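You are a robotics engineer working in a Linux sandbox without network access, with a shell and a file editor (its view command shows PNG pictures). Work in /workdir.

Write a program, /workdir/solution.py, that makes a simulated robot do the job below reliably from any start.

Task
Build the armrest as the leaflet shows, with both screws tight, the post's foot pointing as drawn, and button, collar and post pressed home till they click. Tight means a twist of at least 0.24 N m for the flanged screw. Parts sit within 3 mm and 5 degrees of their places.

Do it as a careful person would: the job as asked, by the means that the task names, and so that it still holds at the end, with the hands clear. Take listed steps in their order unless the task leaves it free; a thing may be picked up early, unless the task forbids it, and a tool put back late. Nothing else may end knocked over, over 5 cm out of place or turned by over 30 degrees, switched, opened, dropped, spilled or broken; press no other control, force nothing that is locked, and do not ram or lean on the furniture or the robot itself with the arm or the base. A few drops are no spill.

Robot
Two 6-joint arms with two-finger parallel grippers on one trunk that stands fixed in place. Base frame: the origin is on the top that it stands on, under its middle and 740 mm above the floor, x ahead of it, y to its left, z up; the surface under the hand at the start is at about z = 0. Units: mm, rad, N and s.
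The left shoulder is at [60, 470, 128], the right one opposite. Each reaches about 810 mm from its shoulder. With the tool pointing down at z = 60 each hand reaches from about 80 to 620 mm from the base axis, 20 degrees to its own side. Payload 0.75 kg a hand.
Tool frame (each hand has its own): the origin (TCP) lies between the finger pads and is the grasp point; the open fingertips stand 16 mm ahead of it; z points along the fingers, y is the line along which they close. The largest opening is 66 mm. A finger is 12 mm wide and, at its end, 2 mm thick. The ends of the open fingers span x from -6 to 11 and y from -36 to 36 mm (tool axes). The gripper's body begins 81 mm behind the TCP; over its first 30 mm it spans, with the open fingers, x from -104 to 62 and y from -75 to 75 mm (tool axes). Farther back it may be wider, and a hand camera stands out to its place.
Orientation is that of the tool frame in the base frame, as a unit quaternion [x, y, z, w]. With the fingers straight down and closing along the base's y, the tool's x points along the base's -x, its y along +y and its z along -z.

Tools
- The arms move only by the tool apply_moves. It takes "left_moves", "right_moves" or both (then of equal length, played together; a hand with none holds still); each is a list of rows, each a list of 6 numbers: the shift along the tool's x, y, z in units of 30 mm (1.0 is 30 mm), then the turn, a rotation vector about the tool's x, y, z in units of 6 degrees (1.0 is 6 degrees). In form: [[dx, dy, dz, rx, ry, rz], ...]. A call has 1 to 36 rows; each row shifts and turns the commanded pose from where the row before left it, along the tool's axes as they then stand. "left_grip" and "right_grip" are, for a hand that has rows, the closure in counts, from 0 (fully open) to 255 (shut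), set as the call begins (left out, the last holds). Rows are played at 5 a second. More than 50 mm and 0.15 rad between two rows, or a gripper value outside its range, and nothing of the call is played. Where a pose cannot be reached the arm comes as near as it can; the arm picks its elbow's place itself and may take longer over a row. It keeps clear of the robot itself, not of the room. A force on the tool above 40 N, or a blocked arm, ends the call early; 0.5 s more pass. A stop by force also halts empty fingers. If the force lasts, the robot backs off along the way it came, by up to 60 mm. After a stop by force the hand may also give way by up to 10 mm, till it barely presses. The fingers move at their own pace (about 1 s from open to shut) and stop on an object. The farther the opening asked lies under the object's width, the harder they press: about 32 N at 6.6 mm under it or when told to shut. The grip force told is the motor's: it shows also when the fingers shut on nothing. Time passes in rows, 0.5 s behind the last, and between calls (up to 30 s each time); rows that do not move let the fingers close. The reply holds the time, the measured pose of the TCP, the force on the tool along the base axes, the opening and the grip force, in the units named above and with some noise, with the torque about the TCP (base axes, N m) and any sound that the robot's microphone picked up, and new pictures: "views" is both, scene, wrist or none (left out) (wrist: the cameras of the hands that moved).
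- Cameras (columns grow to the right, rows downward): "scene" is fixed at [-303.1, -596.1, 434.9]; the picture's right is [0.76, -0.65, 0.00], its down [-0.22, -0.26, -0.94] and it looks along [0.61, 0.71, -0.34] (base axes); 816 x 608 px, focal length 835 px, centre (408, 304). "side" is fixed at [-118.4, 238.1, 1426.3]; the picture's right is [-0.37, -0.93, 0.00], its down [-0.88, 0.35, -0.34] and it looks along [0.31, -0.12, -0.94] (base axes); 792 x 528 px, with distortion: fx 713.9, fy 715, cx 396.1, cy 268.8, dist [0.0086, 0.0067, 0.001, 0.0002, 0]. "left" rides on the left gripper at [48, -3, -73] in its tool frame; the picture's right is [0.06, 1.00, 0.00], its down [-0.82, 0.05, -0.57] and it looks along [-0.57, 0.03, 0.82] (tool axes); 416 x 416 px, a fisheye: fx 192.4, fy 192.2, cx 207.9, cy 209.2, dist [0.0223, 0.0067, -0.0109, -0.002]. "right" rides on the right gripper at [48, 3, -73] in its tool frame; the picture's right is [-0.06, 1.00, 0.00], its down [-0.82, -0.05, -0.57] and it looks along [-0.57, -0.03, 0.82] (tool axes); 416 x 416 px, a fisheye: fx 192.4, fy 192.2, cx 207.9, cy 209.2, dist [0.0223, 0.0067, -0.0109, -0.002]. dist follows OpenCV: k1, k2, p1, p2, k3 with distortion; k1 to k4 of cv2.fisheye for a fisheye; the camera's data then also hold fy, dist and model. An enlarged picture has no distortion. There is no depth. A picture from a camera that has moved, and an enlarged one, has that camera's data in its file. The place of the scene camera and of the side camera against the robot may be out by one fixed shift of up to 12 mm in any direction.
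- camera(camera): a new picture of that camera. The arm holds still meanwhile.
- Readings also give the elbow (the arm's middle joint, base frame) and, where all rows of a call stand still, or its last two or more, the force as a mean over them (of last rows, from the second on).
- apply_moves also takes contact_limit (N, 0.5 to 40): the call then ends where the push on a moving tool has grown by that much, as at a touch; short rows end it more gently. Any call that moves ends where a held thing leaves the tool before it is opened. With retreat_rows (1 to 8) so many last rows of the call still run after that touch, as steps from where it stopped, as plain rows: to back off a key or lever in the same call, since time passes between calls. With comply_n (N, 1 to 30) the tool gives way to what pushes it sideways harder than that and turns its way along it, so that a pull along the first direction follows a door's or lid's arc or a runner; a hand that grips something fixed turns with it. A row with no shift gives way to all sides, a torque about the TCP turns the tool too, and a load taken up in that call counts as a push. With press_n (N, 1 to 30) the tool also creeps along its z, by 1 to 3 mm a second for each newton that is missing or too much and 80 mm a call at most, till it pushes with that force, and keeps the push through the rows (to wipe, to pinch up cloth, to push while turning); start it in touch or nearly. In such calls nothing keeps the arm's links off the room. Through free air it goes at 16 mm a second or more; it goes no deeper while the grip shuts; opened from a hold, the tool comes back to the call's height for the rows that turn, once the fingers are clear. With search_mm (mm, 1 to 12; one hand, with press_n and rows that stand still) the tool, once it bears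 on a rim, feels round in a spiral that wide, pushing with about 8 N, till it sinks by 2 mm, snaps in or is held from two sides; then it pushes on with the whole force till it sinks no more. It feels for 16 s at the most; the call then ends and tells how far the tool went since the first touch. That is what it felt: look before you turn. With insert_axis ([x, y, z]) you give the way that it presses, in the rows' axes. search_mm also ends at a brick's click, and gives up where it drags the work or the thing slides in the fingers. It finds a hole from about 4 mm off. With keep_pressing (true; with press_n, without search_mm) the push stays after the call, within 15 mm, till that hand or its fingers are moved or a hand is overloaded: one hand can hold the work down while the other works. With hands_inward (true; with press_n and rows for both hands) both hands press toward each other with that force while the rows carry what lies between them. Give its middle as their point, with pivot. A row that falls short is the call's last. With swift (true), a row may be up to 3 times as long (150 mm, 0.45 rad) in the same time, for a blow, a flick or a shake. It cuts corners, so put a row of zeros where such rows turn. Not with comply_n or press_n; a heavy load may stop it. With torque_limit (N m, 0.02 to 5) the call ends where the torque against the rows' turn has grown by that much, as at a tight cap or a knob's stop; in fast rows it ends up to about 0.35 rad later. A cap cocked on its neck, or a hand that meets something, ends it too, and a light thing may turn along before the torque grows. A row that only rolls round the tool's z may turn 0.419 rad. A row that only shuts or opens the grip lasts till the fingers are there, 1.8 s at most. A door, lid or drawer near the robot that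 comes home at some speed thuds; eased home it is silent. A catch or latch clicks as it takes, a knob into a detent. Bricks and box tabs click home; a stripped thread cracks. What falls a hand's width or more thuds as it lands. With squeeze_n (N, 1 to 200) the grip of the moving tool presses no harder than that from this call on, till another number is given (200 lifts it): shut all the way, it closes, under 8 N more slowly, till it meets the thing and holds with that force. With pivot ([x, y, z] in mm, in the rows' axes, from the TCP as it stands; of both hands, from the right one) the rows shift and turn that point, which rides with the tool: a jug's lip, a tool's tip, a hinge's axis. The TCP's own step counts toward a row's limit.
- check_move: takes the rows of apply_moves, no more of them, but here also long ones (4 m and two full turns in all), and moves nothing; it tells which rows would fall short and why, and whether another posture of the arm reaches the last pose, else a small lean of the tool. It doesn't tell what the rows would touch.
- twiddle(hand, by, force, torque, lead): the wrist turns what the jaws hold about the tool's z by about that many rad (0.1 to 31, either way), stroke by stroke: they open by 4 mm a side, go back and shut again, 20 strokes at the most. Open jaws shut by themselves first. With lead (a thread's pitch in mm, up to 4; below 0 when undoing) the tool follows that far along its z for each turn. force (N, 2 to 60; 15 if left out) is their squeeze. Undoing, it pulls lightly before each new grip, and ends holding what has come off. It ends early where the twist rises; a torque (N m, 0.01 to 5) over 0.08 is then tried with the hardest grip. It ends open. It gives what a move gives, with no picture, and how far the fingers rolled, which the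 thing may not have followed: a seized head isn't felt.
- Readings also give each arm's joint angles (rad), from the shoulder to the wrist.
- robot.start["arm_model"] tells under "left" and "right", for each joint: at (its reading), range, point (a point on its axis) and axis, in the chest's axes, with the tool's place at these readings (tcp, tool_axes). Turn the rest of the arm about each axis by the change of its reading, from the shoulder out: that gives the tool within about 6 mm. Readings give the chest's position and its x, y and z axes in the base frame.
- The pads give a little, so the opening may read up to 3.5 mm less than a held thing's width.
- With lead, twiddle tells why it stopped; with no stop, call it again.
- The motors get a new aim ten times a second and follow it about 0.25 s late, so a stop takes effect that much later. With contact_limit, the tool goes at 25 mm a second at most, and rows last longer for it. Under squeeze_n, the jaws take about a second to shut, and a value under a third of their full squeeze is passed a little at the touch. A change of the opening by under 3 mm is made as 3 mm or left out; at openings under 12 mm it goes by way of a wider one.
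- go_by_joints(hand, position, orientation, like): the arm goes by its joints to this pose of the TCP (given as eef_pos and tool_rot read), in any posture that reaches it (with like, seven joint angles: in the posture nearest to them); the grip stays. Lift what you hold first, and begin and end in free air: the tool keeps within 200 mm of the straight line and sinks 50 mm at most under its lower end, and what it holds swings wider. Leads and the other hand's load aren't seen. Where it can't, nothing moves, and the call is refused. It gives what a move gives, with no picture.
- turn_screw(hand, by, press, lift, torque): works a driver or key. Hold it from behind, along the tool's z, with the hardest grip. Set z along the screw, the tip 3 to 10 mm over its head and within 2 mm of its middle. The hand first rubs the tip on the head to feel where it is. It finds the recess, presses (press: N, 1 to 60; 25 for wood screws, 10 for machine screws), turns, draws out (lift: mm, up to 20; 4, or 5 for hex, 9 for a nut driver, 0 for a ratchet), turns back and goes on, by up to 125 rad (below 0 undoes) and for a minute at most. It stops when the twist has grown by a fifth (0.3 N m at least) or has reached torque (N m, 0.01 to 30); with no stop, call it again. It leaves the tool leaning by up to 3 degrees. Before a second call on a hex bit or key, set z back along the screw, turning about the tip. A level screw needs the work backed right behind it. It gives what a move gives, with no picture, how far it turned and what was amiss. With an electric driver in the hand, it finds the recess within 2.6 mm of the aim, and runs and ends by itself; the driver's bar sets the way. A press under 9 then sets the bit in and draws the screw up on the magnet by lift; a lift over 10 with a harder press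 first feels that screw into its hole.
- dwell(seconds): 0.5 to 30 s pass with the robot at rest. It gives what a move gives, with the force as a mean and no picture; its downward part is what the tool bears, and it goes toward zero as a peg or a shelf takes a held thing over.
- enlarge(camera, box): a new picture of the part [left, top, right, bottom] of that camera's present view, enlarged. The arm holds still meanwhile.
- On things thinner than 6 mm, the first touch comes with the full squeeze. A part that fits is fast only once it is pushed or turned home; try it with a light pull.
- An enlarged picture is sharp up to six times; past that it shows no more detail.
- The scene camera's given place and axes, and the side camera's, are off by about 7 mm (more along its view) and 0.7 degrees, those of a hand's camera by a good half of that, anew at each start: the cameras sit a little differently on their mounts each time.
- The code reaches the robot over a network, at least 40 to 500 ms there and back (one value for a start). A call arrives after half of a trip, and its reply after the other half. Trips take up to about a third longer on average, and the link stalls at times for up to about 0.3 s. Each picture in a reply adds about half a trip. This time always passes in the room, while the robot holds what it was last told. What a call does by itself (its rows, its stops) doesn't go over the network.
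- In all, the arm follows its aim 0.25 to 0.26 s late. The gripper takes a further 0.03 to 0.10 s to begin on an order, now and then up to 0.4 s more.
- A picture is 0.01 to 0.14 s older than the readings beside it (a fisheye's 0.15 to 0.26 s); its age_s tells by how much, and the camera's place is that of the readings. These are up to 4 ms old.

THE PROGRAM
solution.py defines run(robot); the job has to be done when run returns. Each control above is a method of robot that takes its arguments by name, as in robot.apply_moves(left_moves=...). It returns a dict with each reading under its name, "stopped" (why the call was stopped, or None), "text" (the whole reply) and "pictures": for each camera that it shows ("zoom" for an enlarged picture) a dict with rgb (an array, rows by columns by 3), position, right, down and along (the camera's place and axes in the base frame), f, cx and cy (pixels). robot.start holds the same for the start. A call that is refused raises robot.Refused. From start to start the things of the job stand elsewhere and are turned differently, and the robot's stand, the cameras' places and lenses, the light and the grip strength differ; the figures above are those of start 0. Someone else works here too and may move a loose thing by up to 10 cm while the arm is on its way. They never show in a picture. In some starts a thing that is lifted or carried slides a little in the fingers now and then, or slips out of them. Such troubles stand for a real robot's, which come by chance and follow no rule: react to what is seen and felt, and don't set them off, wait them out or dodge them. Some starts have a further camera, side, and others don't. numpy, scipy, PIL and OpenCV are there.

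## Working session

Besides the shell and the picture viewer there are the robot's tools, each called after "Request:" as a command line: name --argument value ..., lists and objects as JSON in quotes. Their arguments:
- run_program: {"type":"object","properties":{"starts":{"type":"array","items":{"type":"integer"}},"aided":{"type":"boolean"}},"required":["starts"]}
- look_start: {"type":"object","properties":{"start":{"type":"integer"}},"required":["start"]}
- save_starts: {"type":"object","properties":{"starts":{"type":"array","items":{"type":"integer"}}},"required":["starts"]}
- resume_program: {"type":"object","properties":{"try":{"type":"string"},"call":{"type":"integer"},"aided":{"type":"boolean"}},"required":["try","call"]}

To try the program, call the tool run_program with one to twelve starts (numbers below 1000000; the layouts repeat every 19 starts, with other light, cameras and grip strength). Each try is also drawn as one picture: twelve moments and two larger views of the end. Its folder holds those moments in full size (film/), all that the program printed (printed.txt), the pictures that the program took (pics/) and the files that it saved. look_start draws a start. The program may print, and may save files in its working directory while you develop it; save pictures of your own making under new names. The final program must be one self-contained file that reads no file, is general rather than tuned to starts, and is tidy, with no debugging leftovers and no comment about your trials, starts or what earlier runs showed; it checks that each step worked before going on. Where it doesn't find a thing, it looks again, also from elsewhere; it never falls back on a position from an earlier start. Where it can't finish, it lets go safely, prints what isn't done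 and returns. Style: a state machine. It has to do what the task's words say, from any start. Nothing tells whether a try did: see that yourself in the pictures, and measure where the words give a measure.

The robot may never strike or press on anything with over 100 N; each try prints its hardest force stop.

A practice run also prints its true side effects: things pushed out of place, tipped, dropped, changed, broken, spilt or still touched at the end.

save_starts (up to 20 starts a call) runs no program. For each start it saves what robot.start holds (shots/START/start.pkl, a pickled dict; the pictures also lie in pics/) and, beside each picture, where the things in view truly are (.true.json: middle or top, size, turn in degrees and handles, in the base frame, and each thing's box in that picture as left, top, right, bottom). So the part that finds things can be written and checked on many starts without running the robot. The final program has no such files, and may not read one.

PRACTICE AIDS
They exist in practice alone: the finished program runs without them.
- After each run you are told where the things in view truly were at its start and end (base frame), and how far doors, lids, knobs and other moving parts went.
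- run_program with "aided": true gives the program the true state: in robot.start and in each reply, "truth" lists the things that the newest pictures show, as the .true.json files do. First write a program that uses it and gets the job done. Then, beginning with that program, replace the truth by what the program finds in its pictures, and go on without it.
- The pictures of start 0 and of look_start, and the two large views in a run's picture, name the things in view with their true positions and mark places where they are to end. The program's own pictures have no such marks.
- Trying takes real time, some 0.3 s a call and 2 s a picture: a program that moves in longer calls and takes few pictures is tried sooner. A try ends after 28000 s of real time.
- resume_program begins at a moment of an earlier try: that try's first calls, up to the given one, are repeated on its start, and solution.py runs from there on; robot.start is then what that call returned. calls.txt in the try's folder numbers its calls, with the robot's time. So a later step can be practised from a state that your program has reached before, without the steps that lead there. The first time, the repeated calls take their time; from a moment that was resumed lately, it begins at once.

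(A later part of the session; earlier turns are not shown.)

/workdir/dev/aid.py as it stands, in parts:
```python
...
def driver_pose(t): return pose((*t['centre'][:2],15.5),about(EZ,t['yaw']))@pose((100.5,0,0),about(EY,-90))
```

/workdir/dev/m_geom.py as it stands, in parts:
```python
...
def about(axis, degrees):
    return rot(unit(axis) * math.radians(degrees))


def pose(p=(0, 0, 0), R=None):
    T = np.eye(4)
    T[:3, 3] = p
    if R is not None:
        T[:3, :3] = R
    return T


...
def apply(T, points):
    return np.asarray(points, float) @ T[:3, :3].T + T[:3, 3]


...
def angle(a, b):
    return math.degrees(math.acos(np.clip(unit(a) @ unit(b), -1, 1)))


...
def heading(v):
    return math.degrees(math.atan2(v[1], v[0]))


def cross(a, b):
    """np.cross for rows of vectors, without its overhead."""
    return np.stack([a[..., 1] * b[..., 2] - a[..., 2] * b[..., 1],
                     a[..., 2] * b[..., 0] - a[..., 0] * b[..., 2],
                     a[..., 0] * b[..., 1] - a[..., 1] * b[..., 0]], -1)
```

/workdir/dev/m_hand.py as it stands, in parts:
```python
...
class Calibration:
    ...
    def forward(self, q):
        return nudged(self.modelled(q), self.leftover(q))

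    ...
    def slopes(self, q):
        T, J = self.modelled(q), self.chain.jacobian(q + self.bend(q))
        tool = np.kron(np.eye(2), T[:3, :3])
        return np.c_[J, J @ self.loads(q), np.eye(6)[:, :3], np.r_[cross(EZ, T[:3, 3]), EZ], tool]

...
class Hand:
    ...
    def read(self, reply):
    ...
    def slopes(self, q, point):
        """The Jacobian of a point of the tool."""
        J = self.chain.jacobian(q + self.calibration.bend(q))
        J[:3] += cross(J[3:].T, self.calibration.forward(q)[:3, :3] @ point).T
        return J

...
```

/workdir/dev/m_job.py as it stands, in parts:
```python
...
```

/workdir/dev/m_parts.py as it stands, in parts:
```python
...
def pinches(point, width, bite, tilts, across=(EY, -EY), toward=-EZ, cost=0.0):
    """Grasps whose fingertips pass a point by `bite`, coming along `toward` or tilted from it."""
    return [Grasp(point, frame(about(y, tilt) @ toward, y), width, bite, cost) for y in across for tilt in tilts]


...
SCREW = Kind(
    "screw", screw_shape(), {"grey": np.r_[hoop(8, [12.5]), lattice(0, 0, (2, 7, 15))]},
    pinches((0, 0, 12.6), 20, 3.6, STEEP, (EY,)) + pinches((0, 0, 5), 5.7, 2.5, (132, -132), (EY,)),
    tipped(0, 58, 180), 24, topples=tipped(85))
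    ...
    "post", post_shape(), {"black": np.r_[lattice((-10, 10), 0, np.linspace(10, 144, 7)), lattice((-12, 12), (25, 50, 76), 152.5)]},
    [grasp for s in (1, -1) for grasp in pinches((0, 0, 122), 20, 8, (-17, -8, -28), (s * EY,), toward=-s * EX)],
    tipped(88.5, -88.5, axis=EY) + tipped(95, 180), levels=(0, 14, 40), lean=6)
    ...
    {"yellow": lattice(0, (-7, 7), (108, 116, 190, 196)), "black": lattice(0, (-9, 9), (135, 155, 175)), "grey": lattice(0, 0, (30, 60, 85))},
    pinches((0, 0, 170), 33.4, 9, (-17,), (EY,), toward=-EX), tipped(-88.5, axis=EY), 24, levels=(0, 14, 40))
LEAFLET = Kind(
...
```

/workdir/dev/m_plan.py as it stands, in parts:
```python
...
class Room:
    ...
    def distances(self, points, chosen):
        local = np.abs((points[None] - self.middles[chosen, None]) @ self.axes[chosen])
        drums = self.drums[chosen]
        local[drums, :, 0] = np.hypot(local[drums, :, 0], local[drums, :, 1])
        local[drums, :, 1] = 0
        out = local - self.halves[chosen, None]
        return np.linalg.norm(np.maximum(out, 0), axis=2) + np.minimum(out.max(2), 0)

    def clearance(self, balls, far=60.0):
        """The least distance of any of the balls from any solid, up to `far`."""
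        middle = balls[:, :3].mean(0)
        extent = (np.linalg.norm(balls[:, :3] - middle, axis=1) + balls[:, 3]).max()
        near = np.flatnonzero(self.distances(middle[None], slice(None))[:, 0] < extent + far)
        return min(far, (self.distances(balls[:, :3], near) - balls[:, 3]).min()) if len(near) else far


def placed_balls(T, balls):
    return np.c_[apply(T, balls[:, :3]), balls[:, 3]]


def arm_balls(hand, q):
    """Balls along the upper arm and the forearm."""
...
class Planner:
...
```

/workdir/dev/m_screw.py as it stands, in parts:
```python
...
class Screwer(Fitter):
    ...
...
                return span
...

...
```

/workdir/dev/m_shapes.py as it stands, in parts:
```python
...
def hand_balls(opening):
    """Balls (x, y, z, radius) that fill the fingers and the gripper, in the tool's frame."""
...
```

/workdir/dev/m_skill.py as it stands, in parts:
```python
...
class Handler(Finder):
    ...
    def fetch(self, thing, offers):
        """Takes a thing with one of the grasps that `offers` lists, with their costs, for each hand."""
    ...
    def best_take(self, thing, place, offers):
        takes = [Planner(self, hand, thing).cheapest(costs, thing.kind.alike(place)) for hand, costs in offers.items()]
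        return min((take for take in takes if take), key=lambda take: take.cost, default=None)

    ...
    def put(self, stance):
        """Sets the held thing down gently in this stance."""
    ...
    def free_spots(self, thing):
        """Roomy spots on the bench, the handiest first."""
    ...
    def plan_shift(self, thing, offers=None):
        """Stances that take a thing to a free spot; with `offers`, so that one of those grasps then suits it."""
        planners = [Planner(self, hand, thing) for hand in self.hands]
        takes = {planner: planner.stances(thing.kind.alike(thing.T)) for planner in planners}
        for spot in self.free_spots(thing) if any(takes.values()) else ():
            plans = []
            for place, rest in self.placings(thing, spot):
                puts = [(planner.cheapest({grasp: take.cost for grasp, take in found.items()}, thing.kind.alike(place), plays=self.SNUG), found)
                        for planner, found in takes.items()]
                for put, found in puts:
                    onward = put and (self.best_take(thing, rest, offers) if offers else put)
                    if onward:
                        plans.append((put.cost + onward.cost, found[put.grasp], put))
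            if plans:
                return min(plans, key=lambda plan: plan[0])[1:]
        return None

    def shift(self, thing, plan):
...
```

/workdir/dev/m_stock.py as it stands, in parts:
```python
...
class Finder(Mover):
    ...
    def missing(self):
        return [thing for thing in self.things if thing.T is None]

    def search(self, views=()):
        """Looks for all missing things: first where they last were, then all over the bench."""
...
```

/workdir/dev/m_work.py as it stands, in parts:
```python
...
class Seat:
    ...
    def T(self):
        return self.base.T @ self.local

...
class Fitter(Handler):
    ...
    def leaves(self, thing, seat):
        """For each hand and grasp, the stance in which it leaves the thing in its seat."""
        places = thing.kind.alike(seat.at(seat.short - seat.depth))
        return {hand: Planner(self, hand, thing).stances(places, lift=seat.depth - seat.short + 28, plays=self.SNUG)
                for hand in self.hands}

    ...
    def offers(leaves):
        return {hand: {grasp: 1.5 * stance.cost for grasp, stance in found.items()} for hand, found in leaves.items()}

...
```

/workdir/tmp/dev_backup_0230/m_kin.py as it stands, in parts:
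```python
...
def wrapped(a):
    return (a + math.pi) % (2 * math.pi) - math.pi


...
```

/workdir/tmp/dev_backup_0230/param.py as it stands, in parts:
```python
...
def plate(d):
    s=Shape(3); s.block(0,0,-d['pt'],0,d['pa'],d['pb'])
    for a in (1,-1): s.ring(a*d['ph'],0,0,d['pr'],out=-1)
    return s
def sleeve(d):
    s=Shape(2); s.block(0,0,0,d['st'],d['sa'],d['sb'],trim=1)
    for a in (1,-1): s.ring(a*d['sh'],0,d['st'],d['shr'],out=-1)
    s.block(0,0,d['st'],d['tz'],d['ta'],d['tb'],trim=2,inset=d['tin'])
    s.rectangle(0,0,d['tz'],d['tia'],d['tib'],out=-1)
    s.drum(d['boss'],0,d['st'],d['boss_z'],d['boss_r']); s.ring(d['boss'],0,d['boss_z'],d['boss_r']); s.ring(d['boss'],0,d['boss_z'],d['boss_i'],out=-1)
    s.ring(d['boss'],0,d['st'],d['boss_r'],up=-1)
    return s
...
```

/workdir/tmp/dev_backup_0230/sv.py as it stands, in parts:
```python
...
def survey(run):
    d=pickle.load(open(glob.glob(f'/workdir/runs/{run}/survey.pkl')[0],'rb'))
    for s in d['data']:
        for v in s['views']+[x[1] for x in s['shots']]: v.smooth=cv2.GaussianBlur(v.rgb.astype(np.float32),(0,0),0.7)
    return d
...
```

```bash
            hand.settle(grasp(), self.NOSE, 0.5, (0.8, 0.8, 3), height=4, within=2)
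            hand.lower(apply(grasp(), self.NOSE)[2] - 1, self.NOSE, 4)
            self.strokes(hand, heights)
            screw.T[2, 3] = max(self.SEATED, start - (heights[0] - heights[-1] if heights else 0))
            hand.pause(opening=32)
            hand.move(shifted(grasp(), 22 * EZ), 6, free=False)
            hand.take_aim()
            hand.pause()
            hand.picture(screw.middle, 22)
            if self.bottomed(heights):
                break
        self.refit(hand, screw, 2.0)

    def bottomed(self, heights):
        """Whether the fingertips' heights on the flange show that turning gains nothing more."""
        def gain(strokes):
            return heights[-strokes - 1] - heights[-1] if len(heights) > strokes else math.inf

        return gain(10) < 0.6 or (gain(3) < 0.3 and heights[0] - heights[-1] > 5.0)

    def strokes(self, hand, heights):
        """A few strokes with the fingertips resting on the flange, lifting them for the way back."""
        first, last = hand.aim[5] - self.STROKE, hand.aim[5] + self.STROKE
        centre, roll = apply(hand.T, self.NOSE), np.eye(6)[5]
        try:
            for _ in range(9):
                up, down = hand.aim.copy(), hand.aim.copy()
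                up[1] = hand.sunk(-2.5, TIP)[1] + hand.lead[1] - Hand.FRICTION[1]
                down[1] = hand.sunk(10, TIP)[1] + hand.lead[1] + Hand.FRICTION[1]
                down[5] = first
                back = np.linspace(up, up + (first - up[5]) * roll, math.ceil((up[5] - first) / 0.41) + 1)
                hand.send([hand.aim, *back, down, down], opening=18, free=False)
                heights.append(apply(hand.chain.forward(hand.q), self.NOSE)[2])
                if self.bottomed(heights) or np.linalg.norm((apply(hand.T, self.NOSE) - centre)[:2]) > 2.2:
                    return
                hand.send(list(np.linspace(down, down + (last - first) * roll, 6)), opening=0, free=False)
                self.note("stroke", hand, heights[-1], apply(hand.T, self.NOSE) - centre, hand.force, hand.torque[2], hand.opening)
        except Stopped:
            hand.pause(opening=18)

    def swing(self, hand, tip, span):
        """Joint angles that turn the upright screwdriver clockwise about its tip, or None.

        The wrist lies on its side, so that its pitch joint does most of the turning."""
        middle, room = heading(tip - hand.chain.shoulder), Planner(self, hand).room
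        q, path = vec(math.radians(middle), 0.4, 1.4, math.pi / 2, 0.9, math.pi / 2), []
        scale = np.r_[0.05, 0.05, 0.05, np.radians([2, 2, 0.5]), 0.35]
        for turn in np.linspace(span, -span, 21):
            for _ in range(4 if path else 14):
                T = hand.calibration.forward(q)
                driver = T @ hand.hold
                error = np.r_[tip - driver[:3, 3], np.cross(driver[:3, 2], EZ)[:2],
                              wrapped(math.radians(middle + turn - heading(T[:3, 2]))), math.pi / 2 - q[3]]
                J = np.r_[hand.slopes(q, hand.hold[:3, 3]), np.eye(6)[3:4]]
                step = np.linalg.lstsq(J / scale[:, None], error / scale, rcond=None)[0]
                q = q + step / max(1, np.abs(step).max() / 0.3)
            within = np.all((q > hand.chain.limits[:, 0] + 0.05) & (q < hand.chain.limits[:, 1] - 0.05))
            balls = np.r_[placed_balls(T, hand_balls(34)), arm_balls(hand, q)]
            if not within or np.linalg.norm(error[:3]) > 0.5 or angle(driver[:3, 2], EZ) > 6 or room.clearance(balls) < 2:
                return None
            path.append(q)
        return path

    def widest_swing(self, hand, tip):
        for span in range(52, 30, -3):
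            if self.swing(hand, tip, span):
                return span
        raise Trouble("the screwdriver cannot be turned on this screw")

    def tighten(self, hand, screw):
        """Turns a screw with the held screwdriver till two swings have met the full twist."""
        def head(height):
            return apply(screw.T, (0, 0, 16 + height))

        span = self.widest_swing(hand, head(0))
        above = self.swing(hand, head(25), span)
        if above is None:
            raise Trouble("the screwdriver cannot be brought over this screw")
        self.travel(hand, above[0])
        hand.pause(opening=0, squeeze_n=self.SQUEEZE)
        self.look(hand, (head(40), 120), (head(14), 30))
        self.sight_tip(hand, screw)
        met = 0
        for _ in range(30):
            for height in (7, 5):
                path = self.swing(hand, head(0), span) or self.swing(hand, head(0), span - 3)
                if path is None:
                    raise Trouble("the screwdriver has shifted too far in the fingers")
                T, point = hand.calibration.forward(path[0]), hand.hold[:3, 3]
                if height == 7:
                    hand.glide([hand.sunk(-height, point, path[0])], 8)
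                    hand.pause()
                    hand.picture(head(4), 22)
                    self.sight_tip(hand, screw)
            hand.settle(T, point, 0.8, 2.5, height=5, within=2.5)
            hand.lower(head(-3)[2], point)
            twist = self.turn(hand, path, point)
            met += twist > self.TIGHT
            hand.relax()
            hand.step_joints(hand.sunk(-9, point) - hand.q, rows=2, free=False)
            hand.glide([hand.sunk(-9, point, q) for q in path[::-1]], 26)
            if met == 2:
                hand.pause(opening=0, squeeze_n=200)
                hand.glide([above[0]], 8)
                return
        raise Trouble("the screw does not get tight")

    def sight_tip(self, hand, screw):
        if not self.still_holds(hand):
            raise Trouble("the screwdriver slipped out of the fingers")
        self.refit(hand, screw)
        if not self.measure_hold(hand):
            raise Trouble("the screwdriver's tip is not to be seen")

    def turn(self, hand, path, point):
        """One swing with the bit pressed into the recess; tells the greatest twist that was read."""
        twist, slack, aims = 0.0, np.zeros(6), []
        for last, q in zip(path[:1] + path, path):
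            slack = np.clip(slack + 5 * (q - last), -Hand.FRICTION, Hand.FRICTION) * (1, 0, 1, 1, 1, 1)
            aims.append(q + hand.lead + slack + hand.bearing(q, point, 11))
        for first, end in ((0, 2), (2, 9), (9, 15), (15, 19), (19, 21)):
            hand.send(hand.bridged(aims[first:end]), free=False)
            twist = max(twist, hand.torque[2]) if first else twist
            self.note("turn", hand, end, apply(hand.T, point), hand.force, hand.torque, hand.opening)
        return twist
EOF
cat > dev/m_job.py <<'EOF'
from m_screw import *


# ---------------------------------------------------------------------------
# The job as a state machine
# ---------------------------------------------------------------------------
class State(enum.Enum):
    SURVEY = "finding the parts"
    PLATE = "laying the plate over the studs"
    SLEEVE = "setting the sleeve over the studs"
    INSERT = "setting the screws in"
    RUN_DOWN = "running the screws down"
    TIGHTEN = "tightening the screws"
    STOW = "putting the screwdriver back"
    SPRING = "setting the spring in"
    BUTTON = "pressing the button home"
    COLLAR = "pressing the collar home"
    POST = "pressing the post home"
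    CLEAR = "taking the hands clear"
    DONE = "done"


class Job(Screwer):
    TRIES = 6       # troubles in one state before the job is given up

    def __init__(self, robot):
        super().__init__(robot)
        self.state = State.SURVEY
        self.troubles = collections.Counter()
        self.tight = []

    def run(self):
        while self.state is not State.DONE and self.troubles[self.state] < self.TRIES:
            try:
                self.state = getattr(self, "do_" + self.state.name.lower())()
                self.note("state", None, self.state.name)
            except Trouble as trouble:
                print(f"{self.state.value}: {trouble}")
                self.troubles[self.state] += 1
                self.recover()
        if self.state is State.DONE:
            print("The armrest is built.")
        else:
            states = list(State)
            print("Not done:", "; ".join(state.value for state in states[states.index(self.state):-2]))

    def recover(self):
        """Frees both hands, sets down what they still hold and takes them clear."""
        for hand in self.hands if self.jig is not None else ():
            for _ in range(3):
                try:
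                    hand.relax()
                    if not self.still_holds(hand) and hand.opening < 15:
                        hand.pause(opening=15)
                    self.retreat(hand)
                    if hand.held:
                        self.put_back(hand)
                    break
                except Trouble as trouble:
                    print(f"freeing the {hand.side} hand: {trouble}")
        if self.troubles[self.state] == self.TRIES and self.jig is not None:
            with contextlib.suppress(Trouble):
                self.do_clear()

    # -- the states; each returns the next one ---------------------------------
    def do_survey(self):
        pictures = self.robot.start["pictures"]
        if self.troubles[self.state]:
            for hand in self.hands:
                hand.move(hand.T @ pose((10, 0, -12), about(EZ, 12)))
            pictures = {name: self.call("camera", camera=name)["pictures"][name] for name in pictures}
        self.search(self.find_fixtures(pictures))
        return State.PLATE

    def do_plate(self):
        self.find_studs()
        self.mount(self.plate, Seat(self.pad, pose(PAD_TOP * EZ, about(EZ, -90)), STUD_TOP, 0.6, ((STUD, 34), (-STUD, 34)), 0.4, 2.5))
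        return State.SLEEVE

    def do_sleeve(self):
        self.find_studs()
        self.mount(self.sleeve, Seat(self.pad, pose((PAD_TOP + 4) * EZ, about(EZ, -90)), STUD_TOP, 0.6, ((STUD, 34), (-STUD, 34)), 0.4))
        return State.INSERT

    def do_insert(self):
        loose = [screw for screw in self.screws if not screw.fixed]
        taken = [apply(inv(self.pad.T), screw.middle)[1] > 0 for screw in self.screws if screw.fixed]
        seats = [Seat(self.pad, pose((0, y, self.LOOSE)), STUD_TOP, 0.6, ((0, 20),), short=1.5)
                 for y in (-STUD, STUD) if (y > 0) not in taken]
        options = [(screw, seat) for screw in loose for seat in seats]
        self.mount(*min(options, key=lambda option: self.effort(*option)) if len(options) > 1 else options[0])
        return State.INSERT if len(loose) > 1 else State.RUN_DOWN

    def effort(self, screw, seat):
        take = screw.T is not None and self.best_take(screw, screw.T, self.offers(self.leaves(screw, seat)))
        return take.cost if take else math.inf

    def do_run_down(self):
        for screw in self.screws:
            self.run_down(screw)
        return State.TIGHTEN

    def do_tighten(self):
        hand = self.fetch(self.driver, {self.hands[1]: dict.fromkeys(DRIVER.grasps, 0)})
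        for screw in self.screws:
            if screw not in self.tight:
                self.tighten(hand, screw)
                self.tight.append(screw)
        return State.STOW

    def do_stow(self):
        hand = self.hands[1]
        if hand.held:
            self.put_back(hand)
        return State.SPRING

    def do_spring(self):
        self.mount(self.spring, Seat(self.sleeve, pose((BOSS, 0, 9)), BOSS_TOP, 0.7, ((0, 26),), short=6))
        return State.BUTTON

    def do_button(self):
        self.mount(self.button, Seat(self.sleeve, pose((BOSS, 0, 17.3)), BOSS_TOP + 10, 0.8, ((0, 30),), snaps=True))
        return State.COLLAR

    def do_collar(self):
        self.mount(self.collar, Seat(self.sleeve, pose((0, 0, 88.5)), TOWER_TOP, 0.7, ((0, 52),), snaps=True))
        return State.POST

    def do_post(self):
        self.collar.T = COLLAR.nearest(self.collar.T, self.sleeve.T)
        self.mount(self.post, Seat(self.collar, pose((0, 0, -80)), 17, 1.0, ((0, 52),), snaps=True))
        return State.CLEAR

    def do_clear(self):
        for hand in self.hands:
            self.park(hand)
        return State.DONE


def run(robot):
    Job(robot).run()
EOF
python - <<'EOF'
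def sub(path, old, new, count=1):
    s=open(path).read()
    assert old in s, (path, old)
    open(path,'w').write(s.replace(old,new,count))
sub('/workdir/dev/m_geom.py','import functools\nimport math\nimport time\n','import collections\nimport contextlib\nimport enum\nimport functools\nimport itertools\nimport math\n')
sub('/workdir/dev/m_geom.py','from scipy import ndimage, optimize','from scipy import ndimage')
sub('/workdir/dev/m_parts.py','''    def lose(self):''','''    def balls(self):
        return np.c_[apply(self.T, self.kind.points), np.zeros(len(self.kind.points))]

    def lose(self):''')
sub('/workdir/dev/m_skill.py','room.clearance(np.c_[apply(spin @ start, kind.points), np.zeros(len(kind.points))], 20)','room.clearance(Thing(kind, spin @ start).balls(), 20)')
sub('/workdir/dev/m_plan.py','''        room = Room(self.solids + ([(self.thing.kind.shape, self.thing.T)] if self.thing and self.thing is not hand.held else []),
                    np.r_[arm_balls(other, other.q), placed_balls(other.T, hand_balls(66)[-21:])] + (0, 0, 0, 15))''','''        room = Room(self.solids, np.r_[arm_balls(other, other.q), placed_balls(other.T, hand_balls(66)[-21:])] + (0, 0, 0, 15))''')
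EOF
cat > dev/aid.py <<'EOF'
from m_job import *
import pickle, os, copy, time, traceback
from util import overlay, tile
np.set_printoptions(linewidth=200,suppress=True,precision=1)
DEG=vec(1,1,1,57.3,57.3,57.3)
NAMES={'backing plate':PLATE,'arm sleeve':SLEEVE,'button spring':SPRING,'flanged screw':SCREW,'height button':BUTTON,'guide collar':COLLAR,'arm post':POST,'cross screwdriver':DRIVER,'arm pad':PAD}
KINDS={k.name:k for k in (PAD,PLATE,SLEEVE,SCREW,SPRING,BUTTON,COLLAR,POST,DRIVER,LEAFLET,STAND)}
class Rec:
    """dev wrapper: counts calls, remembers truth"""
    def __init__(s,robot,n=0):
        s.r=robot; s.Refused=robot.Refused; s.start=robot.start; s.n=n; s.time=robot.start.get('time_s',0); s.last=robot.start; s.truth=robot.start.get('truth',[]); s.out=open('log.txt','w',buffering=1); s.raw=[]
    def __getattr__(s,name):
        def f(**k):
            r=getattr(s.r,name)(**k); s.n+=1
            if 'time_s' in r: s.time=r['time_s']; s.last=r
            if r.get('truth') and r.get('pictures'): s.truth=(r['truth']+s.truth)[:60]
            if r.get('stopped') or 'heard' in r:
                print(f'  [{s.n} {name}]',r.get('stopped'),r.get('heard'),file=s.out)
            return r
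        return f
def fmt(x):
    if isinstance(x,(float,np.floating)): return '%.2f'%x
    if isinstance(x,np.ndarray): return '['+' '.join('%.1f'%v if np.abs(x).max()>2 else '%.2f'%v for v in x)+']'
    return str(x)
class DevJob(Job):
    shots=0; shift0=None; until=None
    def true_of(s,kind,p):
        ts=[t for t in s.robot.truth if NAMES.get(t['name']) is kind]
        if s.shift0 is None:
            pad=[t for t in s.robot.start.get('truth',[]) if t['name']=='arm pad']
            if not pad or s.jig is None: return ''
            s.shift0=s.jig@pose(-vec(*pad[0]['centre'])*(1,1,0))
        if not ts: return ''
        if kind is SCREW: ts=[t for t in ts if np.linalg.norm(apply(s.shift0,t['centre'])-p)<40] or ts
        t=ts[0]; e=p-apply(s.shift0,t['centre'])
        return 'ERR %s yaw %d tilt %d z %s'%(fmt(e),t['yaw'],t['tilt'],t['foot_top_z'][0])
    def note(s,tag,hand=None,*a):
        try: s.note1(tag,hand,*a)
        except Exception: traceback.print_exc(file=s.robot.out)
        if tag=='state':
            s.checkpoint(a[0])
            if a[0]==s.until: s.state=State.DONE
    def note1(s,tag,hand,*a):
        head=f'{s.robot.n} {s.robot.time:.0f}s {tag} {hand.side[0] if hand else ""}'; out=s.robot.out
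        if a and isinstance(a[-1],Fit):
            thing,f=a; s.shots+=1; was=s.where(thing); p=apply(f.T,thing.kind.middle)
            print(head,thing.kind.name,'sh %.2f n %d sc %.2f'%(f.share,f.count,f.score),'moved',fmt(np.r_[p-apply(was,thing.kind.middle),gap(f.T,was)[3:]*57.3]) if was is not None else '','p',fmt(p),'tilt %.0f'%angle(f.T[:3,2],EZ),s.true_of(thing.kind,p),f'#{s.shots}',file=out)
            if hand:
                V=sorted(hand.views,key=lambda v:v.f)
                items=[(thing.kind.shape,f.T)]+[(sh,T) for sh,T,g in s.screens(thing)]
                tile([overlay(v,items) for v in V],len(V),f'n{s.shots:03d}_{tag}.jpg')
        elif tag=='examine':
            s.shots+=1; best=a[3]
            print(head,fmt(a[0]),fmt(a[1]),a[2],*[s.true_of(k,apply(T,k.middle)) for k,T in best],f'#{s.shots}',file=out)
            tile([overlay(v,[(k.shape,T) for k,T in best]) for v in hand.views],2,f'n{s.shots:03d}_{tag}.jpg')
        else: print(head,*[fmt(x) for x in a],file=out)
    def recover(s):
        print(s.robot.n,'TROUBLE',s.state.name,traceback.format_exc().strip().split('\n')[-1],[l.split(' in ')[-1] for l in traceback.format_exc().split('\n') if ' in ' in l and 'File' in l],file=s.robot.out)
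        super().recover()
    def checkpoint(s,tag=''):
        r=s.robot; s.robot=None; views=[h.views for h in s.hands]
        for h in s.hands: h.views=[]
        pickle.dump(s,open(f'ck_{r.n}.pkl','wb')); s.robot=r
        for h,v in zip(s.hands,views): h.views=v
        print('checkpoint',r.n,tag,'real %.0f cpu %.0f'%(time.time()-T0,time.process_time()),file=r.out)
T0=time.time()
def restore(robot,path):
    c=pickle.load(open(path,'rb')); c.robot=Rec(robot,int(path.split('_')[-1][:-4]))
    c.jig_shape,c.wall_shape,c.jig_spots=jig_shape(),wall_shape(),jig_spots_shape(); c.until=None
    for t in c.things: t.kind=KINDS[t.kind.name]
    for h in c.hands:
        if h.source and h.held: h.source.grasp=min(h.held.kind.grasps,key=lambda g:np.abs(g.tool-h.source.grasp.tool).sum())
    return c
def driver_pose(t): return pose((*t['centre'][:2],15.5),about(EZ,t['yaw']))@pose((100.5,0,0),about(EY,-90))
EOF
sed -i 's/^import sys, pickle, json, glob/import sys, pickle, json, glob, time/' dev/util.py
cd dev && python -c "import aid"; python - <<'EOF'
import json,glob
f=glob.glob('/workdir/shots/1/pics/*.true.json')[0]
for t in json.load(open(f))['things']:
    if t['name'] in ('arm post','guide collar','flanged screw'): print(t)
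EOF
ls /workdir/tmp/big_* | head -20
```

```text
{'name': 'flanged screw', 'centre': [234.0, 2.0, 9.0], 'size': [20.0, 20.0, 17.0], 'yaw': -16.0, 'tilt': 180, 'foot_top_z': [0.0, 17.0], 'box': [370, 327, 380, 337]}
{'name': 'flanged screw', 'centre': [237.0, -148.0, 9.0], 'size': [20.0, 20.0, 17.0], 'yaw': -43.0, 'tilt': 0, 'foot_top_z': [0.0, 17.0], 'box': [346, 402, 357, 413]}
{'name': 'guide collar', 'centre': [487.0, -4.0, 13.0], 'size': [58.0, 38.0, 17.0], 'yaw': 98.0, 'tilt': 10, 'foot_top_z': [0.0, 27.0], 'box': [485, 360, 510, 394]}
{'name': 'arm post', 'centre': [519.0, 18.0, 39.0], 'size': [48.0, 97.0, 155.0], 'yaw': 96.0, 'tilt': 100, 'foot_top_z': [0.0, 78.0], 'box': [483, 322, 559, 406]}
/workdir/tmp/big_034_start1.pkl
/workdir/tmp/big_034_start6.pkl
/workdir/tmp/big_035_start10.pkl
/workdir/tmp/big_035_start12.pkl
/workdir/tmp/big_035_start15.pkl
/workdir/tmp/big_035_start2.pkl
/workdir/tmp/big_035_start24.pkl
/workdir/tmp/big_035_start26.pkl
/workdir/tmp/big_035_start28.pkl
/workdir/tmp/big_035_start3.pkl
/workdir/tmp/big_035_start30.pkl
/workdir/tmp/big_035_start32.pkl
/workdir/tmp/big_035_start35.pkl
/workdir/tmp/big_035_start4.pkl
```

```bash
cd /workdir; cat > dev/fake.py <<'EOF'
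"""dry run of planning only"""
from aid import *
import json,glob
class FakeRobot:
    Refused=Exception
    def __init__(s,n):
        s.start=pickle.load(open(f'/workdir/shots/{n}/start.pkl','rb')); seen={}
        for f in glob.glob(f'/workdir/shots/{n}/pics/*.true.json'):
            for t in json.load(open(f))['things']: seen[(t['name'],tuple(t['centre']))]=t
        s.start['truth']=list(seen.values())
def fake_job(n):
    r=FakeRobot(n); c=Job(r); screws=list(c.screws)
    for t in r.start['truth']:
        p=vec(*t['centre']); R=about(EZ,t['yaw'])
        if t['name']=='leaflet': c.leaflet.T=pose((p[0],p[1],0),about(EZ,t['yaw']+90))@pose((-96.5,0,0))
        elif t['name']=='cross screwdriver': c.driver.T=driver_pose(t)
        elif t['name']=='arm pad': c.jig=pose(p*(1,1,0)); c.pad.T=c.jig.copy()
        elif t['name']=='arm post':
            fs=[f for f in glob.glob('/workdir/tmp/big_*.pkl') if int(f.split('start')[-1][:-4])%19==n%19]
            if fs:
                M=pickle.load(open('/workdir/runs/'+fs[0].split('big_')[1][:-4]+'/survey.pkl','rb'))['M']
                c.post.T=inv(M)@dict(pickle.load(open(fs[0],'rb')))['post']
            else:
                R=about(EZ,304 if n==0 else t['yaw'])@about(EY,-88.5); c.post.T=pose(p-R@POST.middle,R)
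        elif t['name'] in NAMES:
            kind=NAMES[t['name']]; th=screws.pop() if kind is SCREW else [x for x in c.things if x.kind is kind][0]
            rest=min(kind.rests,key=lambda T:abs(angle(T[:3,2],EZ)-t['tilt']))
            th.T=pose((p[0],p[1],t['foot_top_z'][0]),R)@rest
    return c
EOF
python - <<'EOF'
def sub(path, old, new, count=1):
    s=open(path).read()
    assert old in s, (path, old)
    open(path,'w').write(s.replace(old,new,count))
EOF
cat > tmp/t50.py <<'EOF'
import sys; sys.path.insert(0,'/workdir/dev')
from fake import *
class Plan(Job):
    def note(s,*a): pass
    def find_studs(s): pass
    def mount(s,thing,seat):
        t0=time.time(); leaves=s.leaves(thing,seat); offers=s.offers(leaves); take=s.best_take(thing,thing.T,offers); tl=lambda st:'%.0f'%angle(st.T[:3,2],-EZ)
        if take: 
            lv=leaves[take.hand][take.grasp]; s.line+=f' {thing.kind.name[:3]}:{take.hand.side[0]}{tl(take)}/{tl(lv)}({take.cost:.0f})'
        else:
            p=s.plan_shift(thing,offers)
            s.line+=f' {thing.kind.name[:3]}:'+(f'SHIFT {p[0].hand.side[0]}{tl(p[0])}/{tl(p[1])} to {p[1].place[:3,3].round()} tilt {angle(p[1].place[:3,2],EZ):.0f}' if p else f'NONE{[len(v) for v in leaves.values()]}')
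        if time.time()-t0>3: s.line+='[%.0fs]'%(time.time()-t0)
        thing.T=seat.T; thing.fixed=True
for n in range(int(sys.argv[1]),19,2):
    c=fake_job(n); c.__class__=Plan; c.line=f'{n:2d}'
    if c.missing(): print(n,'missing',[t.kind.name for t in c.missing()]); continue
    for f in (c.do_plate,c.do_sleeve,c.do_insert,c.do_insert): f()
    h=c.hands[1]; take=c.best_take(c.driver,c.driver.T,{h:dict.fromkeys(DRIVER.grasps,0)}); c.line+=' drv:'+('%.0f'%take.cost if take else 'NONE')
    h.held,h.hold=c.driver,inv(DRIVER.grasps[0].tool)
    for sc in c.screws:
        try: c.line+=' %d'%c.widest_swing(h,apply(sc.T,(0,0,10)))
        except Trouble: c.line+=' NOSWING'
    h.held=None
    for f in (c.do_spring,c.do_button,c.do_collar,c.do_post): f()
    print(c.line,flush=True)
EOF
(timeout 550 python tmp/t50.py 0 > tmp/o0.txt 2>&1 &) ; timeout 550 python tmp/t50.py 1 > tmp/o1.txt 2>&1; sleep 5; sort -n tmp/o0.txt tmp/o1.txt
```

```text
 0 pla:l0/0(2) sle:l0/0(1) scr:r0/0(2) scr:l10/10(2) drv:0 NOSWING 52 spr:r20/20(4) but:r10/10(1) col:r20/20(3) pos:r16/73(14)
 1 pla:l0/0(3) sle:l10/10(1) scr:r0/0(1) scr:NONE[13, 4] drv:0 NOSWING 52 spr:r10/10(2) but:r20/20(2) col:NONE[29, 20] pos:SHIFT l28/16 to [226. 230.  20.] tilt 88
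 2 pla:NONE[0, 2] sle:l20/20(2) scr:l10/10(2) scr:r48/48(13) drv:1 NOSWING 52 spr:r10/10(1) but:r10/10(1) col:r20/20(2) pos:NONE[2, 2]
 3 pla:l0/0(3) sle:l10/10(1) scr:r0/0(1) scr:l0/0(2) drv:0 52 NOSWING spr:r10/10(2) but:r10/10(1) col:r30/30(7) pos:SHIFT l0/7 to [211. 215.  20.] tilt 88
 4 pla:l0/0(2) sle:l10/10(0) scr:l0/0(1) scr:r0/0(2) drv:0 40 NOSWING spr:r20/20(6) but:r10/10(1) col:r10/10(1) pos:r11/73(13)
 5 pla:SHIFT l0/0 to [155.  45.   0.] tilt 0 sle:l20/20(2) scr:r0/0(1) scr:l20/20(4) drv:1 NOSWING 52 spr:r10/10(2) but:r10/10(1) col:r20/20(8) pos:r15/73(13)
 6 pla:SHIFT l0/0 to [140. -90.   0.] tilt 0 sle:l20/20(2) scr:r0/0(1) scr:NONE[13, 6] drv:1 52 NOSWING spr:r10/10(1) but:r10/10(1) col:r30/30(10) pos:r28/73(14)
 7 pla:SHIFT l0/0 to [155.  45.   0.] tilt 0 sle:l20/20(2) scr:l0/0(1) scr:NONE[2, 13][3s] drv:1 52 NOSWING spr:r10/10(1) but:r10/10(1) col:r20/20(2) pos:NONE[2, 2]
 8 pla:SHIFT l0/0 to [ 140. -105.    0.] tilt 0 sle:l20/20(2) scr:l0/0(1) scr:r20/20(6) drv:0 52 NOSWING spr:r10/10(3) but:r10/10(1) col:r20/20(2) pos:r16/73(13)
 9 pla:l0/0(3) sle:l0/0(0) scr:l0/0(1) scr:r10/10(2) drv:0 NOSWING 46 spr:l10/10(4) but:r20/20(2) col:l0/0(0) pos:r16/73(17)
10 pla:NONE[0, 2] sle:l20/20(2) scr:l0/0(1) scr:NONE[1, 13][4s] drv:1 NOSWING 52 spr:SHIFT r0/0 to [ 254. -169.    5.] tilt 90 but:r40/40(10) col:r20/20(2) pos:r23/73(14)
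11 pla:SHIFT l0/0 to [155.  60.   0.] tilt 0 sle:l20/20(2) scr:l0/0(1) scr:NONE[2, 13] drv:1 NOSWING 52 spr:r10/10(1) but:r10/10(1) col:r20/20(2) pos:NONE[2, 2]
12 pla:SHIFT l0/0 to [155.  45.   0.] tilt 0 sle:l20/20(2) scr:l0/0(1) scr:NONE[2, 13] drv:1 NOSWING 52 spr:NONE[3, 13] but:r10/10(1) col:r20/20(2) pos:r16/73(16)
13 pla:SHIFT l0/0 to [155.  45.   0.] tilt 0 sle:l20/20(2) scr:r0/0(1) scr:l20/20(5) drv:1 52 NOSWING spr:r10/10(1) but:r10/10(1) col:NONE[23, 27] pos:r22/73(14)
14 pla:l0/0(2) sle:l10/10(0) scr:r10/10(2) scr:l20/20(5) drv:1 NOSWING 52 spr:r20/20(3) but:r10/10(1) col:l10/10(1) pos:r16/73(13)
15 pla:l0/0(3) sle:l10/10(1) scr:r0/0(1) scr:l10/10(2) drv:1 NOSWING 52 spr:SHIFT l0/0 to [260. 163.   5.] tilt 90 but:r10/10(1) col:l10/10(2) pos:r16/73(13)
17 pla:l0/0(2) sle:l0/0(1) scr:l0/0(1) scr:l10/10(5) drv:1 52 NOSWING spr:r10/10(1) but:r10/10(1) col:r20/20(3) pos:r16/73(16)
```

```bash
cd /workdir; cat tmp/o0.txt | tail -3 | cut -c1-200; cat > tmp/t51.py <<'EOF'
import sys; sys.path.insert(0,'/workdir/dev')
from fake import *
for n in (0,4,9,3):
    c=fake_job(n); h=c.hands[1]
    c.sleeve.T=c.jig@pose((0,0,42),about(EZ,-90)); c.plate.T=c.jig@pose((0,0,38),about(EZ,-90))
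    h.held,h.hold=c.driver,inv(DRIVER.grasps[0].tool)
    for y in (-85,85):
        tip=apply(c.jig,(0,y,54)); span=49
        middle, room = heading(tip - h.chain.shoulder), Planner(c, h).room
        q = vec(math.radians(middle), 0.4, 1.4, math.pi / 2, 0.9, math.pi / 2); out=[]
        scale = np.r_[0.05, 0.05, 0.05, np.radians([2, 2, 0.5]), 0.35]
        for turn in np.linspace(span, -span, 9):
            for _ in range(14):
                T = h.calibration.forward(q); driver = T @ h.hold
                error = np.r_[tip - driver[:3, 3], np.cross(driver[:3, 2], EZ)[:2], wrapped(math.radians(middle + turn - heading(T[:3, 2]))), math.pi / 2 - q[3]]
                J = np.r_[h.slopes(q, h.hold[:3, 3]), np.eye(6)[3:4]]
                step = np.linalg.lstsq(J / scale[:, None], error / scale, rcond=None)[0]
                q = q + step / max(1, np.abs(step).max() / 0.3)
            B=placed_balls(T, hand_balls(34)); d=(room.distances(B[:,:3],slice(None))-B[:,3]).min(0)
            out.append('%.0f:e%.1f a%.0f c%.0f%s arm%.0f'%(turn,np.linalg.norm(error[:3]),angle(driver[:3,2],EZ),d.min(),hand_balls(34)[d.argmin()][[0,2]].round(),room.clearance(arm_balls(h,q))))
        print(n,y,*out[::2],sep=' | ')
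print(T[:3,:3], q)
EOF
python tmp/t51.py
```

```text
14 pla:l0/0(2) sle:l10/10(0) scr:r10/10(2) scr:l20/20(5) drv:1 NOSWING 52 spr:r20/20(3) but:r10/10(1) col:l10/10(1) pos:r16/73(13)
16 pla:l0/0(2) sle:l10/10(0) scr:r0/0(1) scr:SHIFT r20/38 to [ 485. -293.    2.] tilt 58 drv:1 52 NOSWING spr:r10/10(1) but:r10/10(2) col:r20/20(5) pos:NONE[2, 2]
18 pla:SHIFT l0/0 to [155.  45.   0.] tilt 0 sle:l20/20(2) scr:r0/0(1) scr:l0/0(1) drv:1 52 NOSWING spr:r10/10(2) but:r10/10(1) col:r20/20(2) pos:r16/73(14)
0 | -85 | 49:e0.0 a0 c89[-1. 16.] arm60 | 24:e0.0 a0 c89[-1. 16.] arm60 | 0:e0.3 a7 c77[-1. 16.] arm60 | -24:e0.0 a0 c84[-1. 16.] arm60 | -49:e0.0 a0 c80[-12. -19.] arm60
0 | 85 | 49:e0.0 a0 c37[ -85. -128.] arm60 | 24:e0.0 a0 c28[ -85. -128.] arm60 | 0:e0.0 a1 c40[ -85. -128.] arm60 | -24:e0.0 a0 c69[-20. -42.] arm60 | -49:e0.0 a0 c73[-16. -30.] arm60
4 | -85 | 49:e0.0 a0 c88[-1. 16.] arm60 | 24:e0.0 a0 c89[-1. 16.] arm60 | 0:e0.0 a5 c88[-1. 16.] arm60 | -24:e0.0 a3 c89[-1. 16.] arm60 | -49:e0.0 a2 c81[-10. -10.] arm60
4 | 85 | 49:e0.0 a0 c39[ -85. -128.] arm60 | 24:e0.0 a0 c28[ -85. -128.] arm60 | 0:e0.0 a4 c38[ -85. -128.] arm60 | -24:e0.0 a0 c69[-20. -42.] arm60 | -49:e0.0 a0 c41[   0. -200.] arm47
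9 | -85 | 49:e0.0 a0 c88[-1. 16.] arm60 | 24:e0.0 a0 c90[-1. 16.] arm60 | 0:e0.0 a6 c79[-1. 16.] arm60 | -24:e0.0 a0 c84[-1. 16.] arm60 | -49:e0.0 a0 c81[-10. -10.] arm60
9 | 85 | 49:e3.5 a0 c39[ -85. -128.] arm60 | 24:e0.0 a1 c28[ -85. -128.] arm60 | 0:e0.0 a2 c38[ -85. -128.] arm60 | -24:e0.0 a1 c68[-20. -42.] arm60 | -49:e6.8 a1 c69[-16. -30.] arm60
3 | -85 | 49:e0.0 a0 c89[-1. 16.] arm60 | 24:e0.0 a0 c88[-1. 16.] arm60 | 0:e0.0 a6 c78[-1. 16.] arm60 | -24:e0.0 a0 c84[-5.  3.] arm60 | -49:e0.0 a0 c78[-12. -19.] arm60
3 | 85 | 49:e0.0 a0 c33[ -85. -128.] arm60 | 24:e0.0 a0 c27[ -85. -128.] arm60 | 0:e0.0 a0 c45[ -85. -128.] arm60 | -24:e0.0 a0 c69[-20. -42.] arm60 | -49:e0.0 a0 c74[-16. -30.] arm60
[[ 0.3  0.2  0.9]
 [ 0.1 -1.   0.2]
 [ 1.  -0.  -0.3]] [ 1.3  0.9  0.7  1.9 -1.1  1.4]
```

```bash
cd /workdir; cat > tmp/ed.py <<'EOF'
def sub(path, old, new, count=1):
    path='/workdir/dev/'+path
    s=open(path).read()
    assert old in s, (path, old)
    open(path,'w').write(s.replace(old,new,count))
EOF
python - <<'EOF'
import sys; sys.path.insert(0,'/workdir/tmp')
from ed import sub
sub('m_parts.py','33.4, 9, (-17,), (EY,)','33.4, 9, (-19,), (EY,)')
sub('m_screw.py','angle(driver[:3, 2], EZ) > 6','angle(driver[:3, 2], EZ) > 9')
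sub('m_job.py','0.4, 2.5))','0.4, 4.5))')
sub('m_parts.py','''    [grasp for s in (1, -1) for grasp in pinches((0, 0, 122), 20, 8, (-17, -8, -28), (s * EY,), toward=-s * EX)],''',
'''    [grasp for s in (1, -1) for height, tilts, cost in ((122, (-17, -8, -28), 0), (111, (-17, -28), 1.5), (95, (0, 17, -17), 1), (70, (0, 17, -17), 3))
     for grasp in pinches((0, 0, height), 20, 8, tilts, (s * EY,), -s * EX, cost)],''')
sub('m_skill.py','''        for spot in self.free_spots(thing) if any(takes.values()) else ():
            plans = []
''','''        plans = []
        for count, spot in enumerate(self.free_spots(thing) if any(takes.values()) else ()):
''')
sub('m_skill.py','''                        plans.append((put.cost + onward.cost, found[put.grasp], put))
            if plans:
                return min(plans, key=lambda plan: plan[0])[1:]
        return None
''','''                        plans.append((put.cost + onward.cost + count / 2, found[put.grasp], put))
            if plans and count >= 3:
                break
        return min(plans, key=lambda plan: plan[0])[1:] if plans else None
''')
EOF
python - <<'EOF'
s=open('/workdir/tmp/t50.py').read()
a=s.index('    def mount('); b=s.index('for n in range')
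s=s[:a]+'''    def search(s,*a): pass
    def pick(s,thing,take): s.take=take; return True
    def shift(s,thing,p):
        s.line+=f' <{thing.kind.name[:3]} {p[0].hand.side[0]}{tl(p[0])}/{tl(p[1])} z{p[0].grasp.point[2]:.0f} to {fmt(p[1].place[:2,3].round())} tilt {angle(p[1].place[:3,2],EZ):.0f}>'
        thing.T=p[1].place
        if thing.kind is SCREW and angle(thing.T[:3,2],EZ)>70: thing.T=pose(thing.middle*(1,1,0),about(EZ,heading(thing.T[:3,2])+90))@SCREW.rests[1]
    def mount(s,thing,seat):
        t0=time.time(); leaves=s.leaves(thing,seat); offers=s.offers(leaves)
        try:
            s.fetch(thing,offers); take=s.take
            lv=leaves[take.hand][take.grasp]; s.line+=f' {thing.kind.name[:3]}:{take.hand.side[0]}{tl(take)}/{tl(lv)}({take.cost:.0f})'
        except Trouble as e: s.line+=f' {thing.kind.name[:3]}:NONE{[len(v) for v in leaves.values()]}'
        if time.time()-t0>3: s.line+='[%.0fs]'%(time.time()-t0)
        thing.T=seat.T; thing.fixed=True
tl=lambda st:'%.0f'%angle(st.T[:3,2],-EZ)
'''+s[b:]
open('/workdir/tmp/t50.py','w').write(s)
EOF
(timeout 550 python tmp/t50.py 0 > tmp/o0.txt 2>&1 &) ; timeout 550 python tmp/t50.py 1 > tmp/o1.txt 2>&1; while pgrep -f t50.py >/dev/null; do sleep 2; done; sort -n tmp/o0.txt tmp/o1.txt
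```

```text
 0 pla:l0/0(2) sle:l0/0(1) scr:r0/0(2) scr:l10/10(2) drv:1 NOSWING 52 spr:r20/20(4) but:r10/10(1) col:r20/20(3) pos:r16/73(14)
 1 pla:l10/10(2) sle:l10/10(1) scr:r0/0(1) scr:NONE[13, 4] drv:1 34 52 spr:r10/10(2) but:r20/20(2) <pos l28/16 z122 to [571.0 413.0] tilt 88> col:NONE[29, 20] <pos l7/7 z122 to [226.0 275.0] tilt 88> pos:r27/62(16)
 2 pla:l10/10(4) sle:l20/20(2) scr:l10/10(2) scr:r48/48(13) drv:1 NOSWING 52 spr:r10/10(1) but:r10/10(1) col:r20/20(2) <pos r3/2 z95 to [233.0 -262.0] tilt 88> pos:r16/73(13)
 3 pla:l10/10(2) sle:l10/10(1) scr:r0/0(1) scr:l0/0(2) drv:1 52 34 spr:r10/10(2) but:r10/10(1) col:r30/30(7) <pos l0/7 z122 to [211.0 215.0] tilt 88> pos:r16/73(13)
 4 pla:l0/0(2) sle:l10/10(0) scr:l0/0(1) scr:r0/0(2) drv:1 52 NOSWING spr:r20/20(6) but:r10/10(1) col:r10/10(1) pos:r11/73(13)
 5 pla:l10/10(4) sle:l20/20(2) scr:r0/0(1) scr:l20/20(4) drv:1 NOSWING 52 spr:r10/10(2) but:r10/10(1) col:r20/20(8) pos:r15/73(13)
 6 pla:l10/10(4) sle:l20/20(2) scr:r0/0(1) <but r0/0 z12 to [230.0 -180.0] tilt 0> scr:NONE[13, 6] drv:1 52 NOSWING spr:r10/10(1) but:r10/10(1) col:r30/30(10) pos:r28/73(14)
 7 pla:l10/10(4) sle:l20/20(2) scr:l0/0(1) <pos r2/2 z95 to [218.0 -262.0] tilt 88> <col r0/0 z9 to [335.0 -240.0] tilt 0> <col r0/0 z9 to [335.0 -240.0] tilt 0> <col r0/0 z9 to [335.0 -240.0] tilt 0> <col r0/0 z9 to [335.0 -240.0] tilt 0> <col r0/0 z9 to [335.0 -240.0] tilt 0> <col r0/0 z9 to [335.0 -240.0] tilt 0> scr:NONE[2, 13][20s] drv:1 52 NOSWING spr:r10/10(1) but:r10/10(1) col:r20/20(2) pos:r16/73(13)
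 8 pla:l10/10(4) sle:l20/20(2) scr:l0/0(1) scr:r20/20(6) drv:1 52 NOSWING spr:r10/10(3) but:r10/10(1) col:r20/20(2) pos:r16/73(13)
 9 pla:l0/0(3) sle:l0/0(0) scr:l0/0(1) scr:r10/10(2) drv:1 43 46 spr:l10/10(4) but:r20/20(2) col:l0/0(0) pos:r16/73(17)
10 pla:l10/10(4) sle:l20/20(2) scr:l0/0(1) <pos r14/7 z122 to [218.0 -246.0] tilt 88> <spr r0/0 z18 to [260.0 -167.0] tilt 90> scr:NONE[1, 13][9s] drv:1 NOSWING 52 spr:r15/75(15) but:r40/40(10) col:r20/20(2) pos:r16/73(13)
11 pla:l10/10(4) sle:l20/20(2) scr:l0/0(1) scr:NONE[2, 13] drv:1 NOSWING 52 spr:r10/10(1) but:r10/10(1) col:r20/20(2) <pos r4/2 z95 to [278.0 -292.0] tilt 88> pos:r16/73(13)
12 pla:l10/10(4) sle:l20/20(2) scr:l0/0(1) scr:NONE[2, 13] drv:1 NOSWING 52 spr:NONE[3, 13] but:r10/10(1) col:r20/20(2) pos:r16/73(16)
13 pla:l10/10(4) sle:l20/20(2) scr:r0/0(1) scr:l20/20(5) drv:1 52 NOSWING spr:r10/10(1) but:r10/10(1) <pos r13/7 z122 to [563.0 -442.0] tilt 88> col:r10/10(5) pos:r16/73(13)
14 pla:l0/0(2) sle:l10/10(0) scr:r10/10(2) scr:l20/20(5) drv:1 NOSWING 52 spr:r20/20(3) but:r10/10(1) col:l10/10(1) pos:r16/73(13)
15 pla:l10/10(2) sle:l10/10(1) scr:r0/0(1) scr:l10/10(2) drv:1 34 52 <spr l0/0 z18 to [260.0 163.0] tilt 90> spr:l15/75(15) but:r10/10(1) col:l10/10(2) pos:r16/73(13)
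16 pla:l0/0(2) sle:l10/10(0) scr:r0/0(1) <scr r20/20 z13 to [230.0 -135.0] tilt 0> scr:l20/20(3) drv:1 52 NOSWING spr:r10/10(1) but:r10/10(2) col:r20/20(5) <pos l21/19 z70 to [132.0 -94.0] tilt 88> pos:r16/73(13)
17 pla:l0/0(2) sle:l0/0(1) scr:l0/0(1) scr:l10/10(5) drv:1 52 NOSWING spr:r10/10(1) but:r10/10(1) col:r20/20(3) pos:r16/73(16)
18 pla:l10/10(4) sle:l20/20(2) scr:r0/0(1) scr:l0/0(1) drv:1 52 NOSWING spr:r10/10(2) but:r10/10(1) col:r20/20(2) pos:r16/73(14)
```

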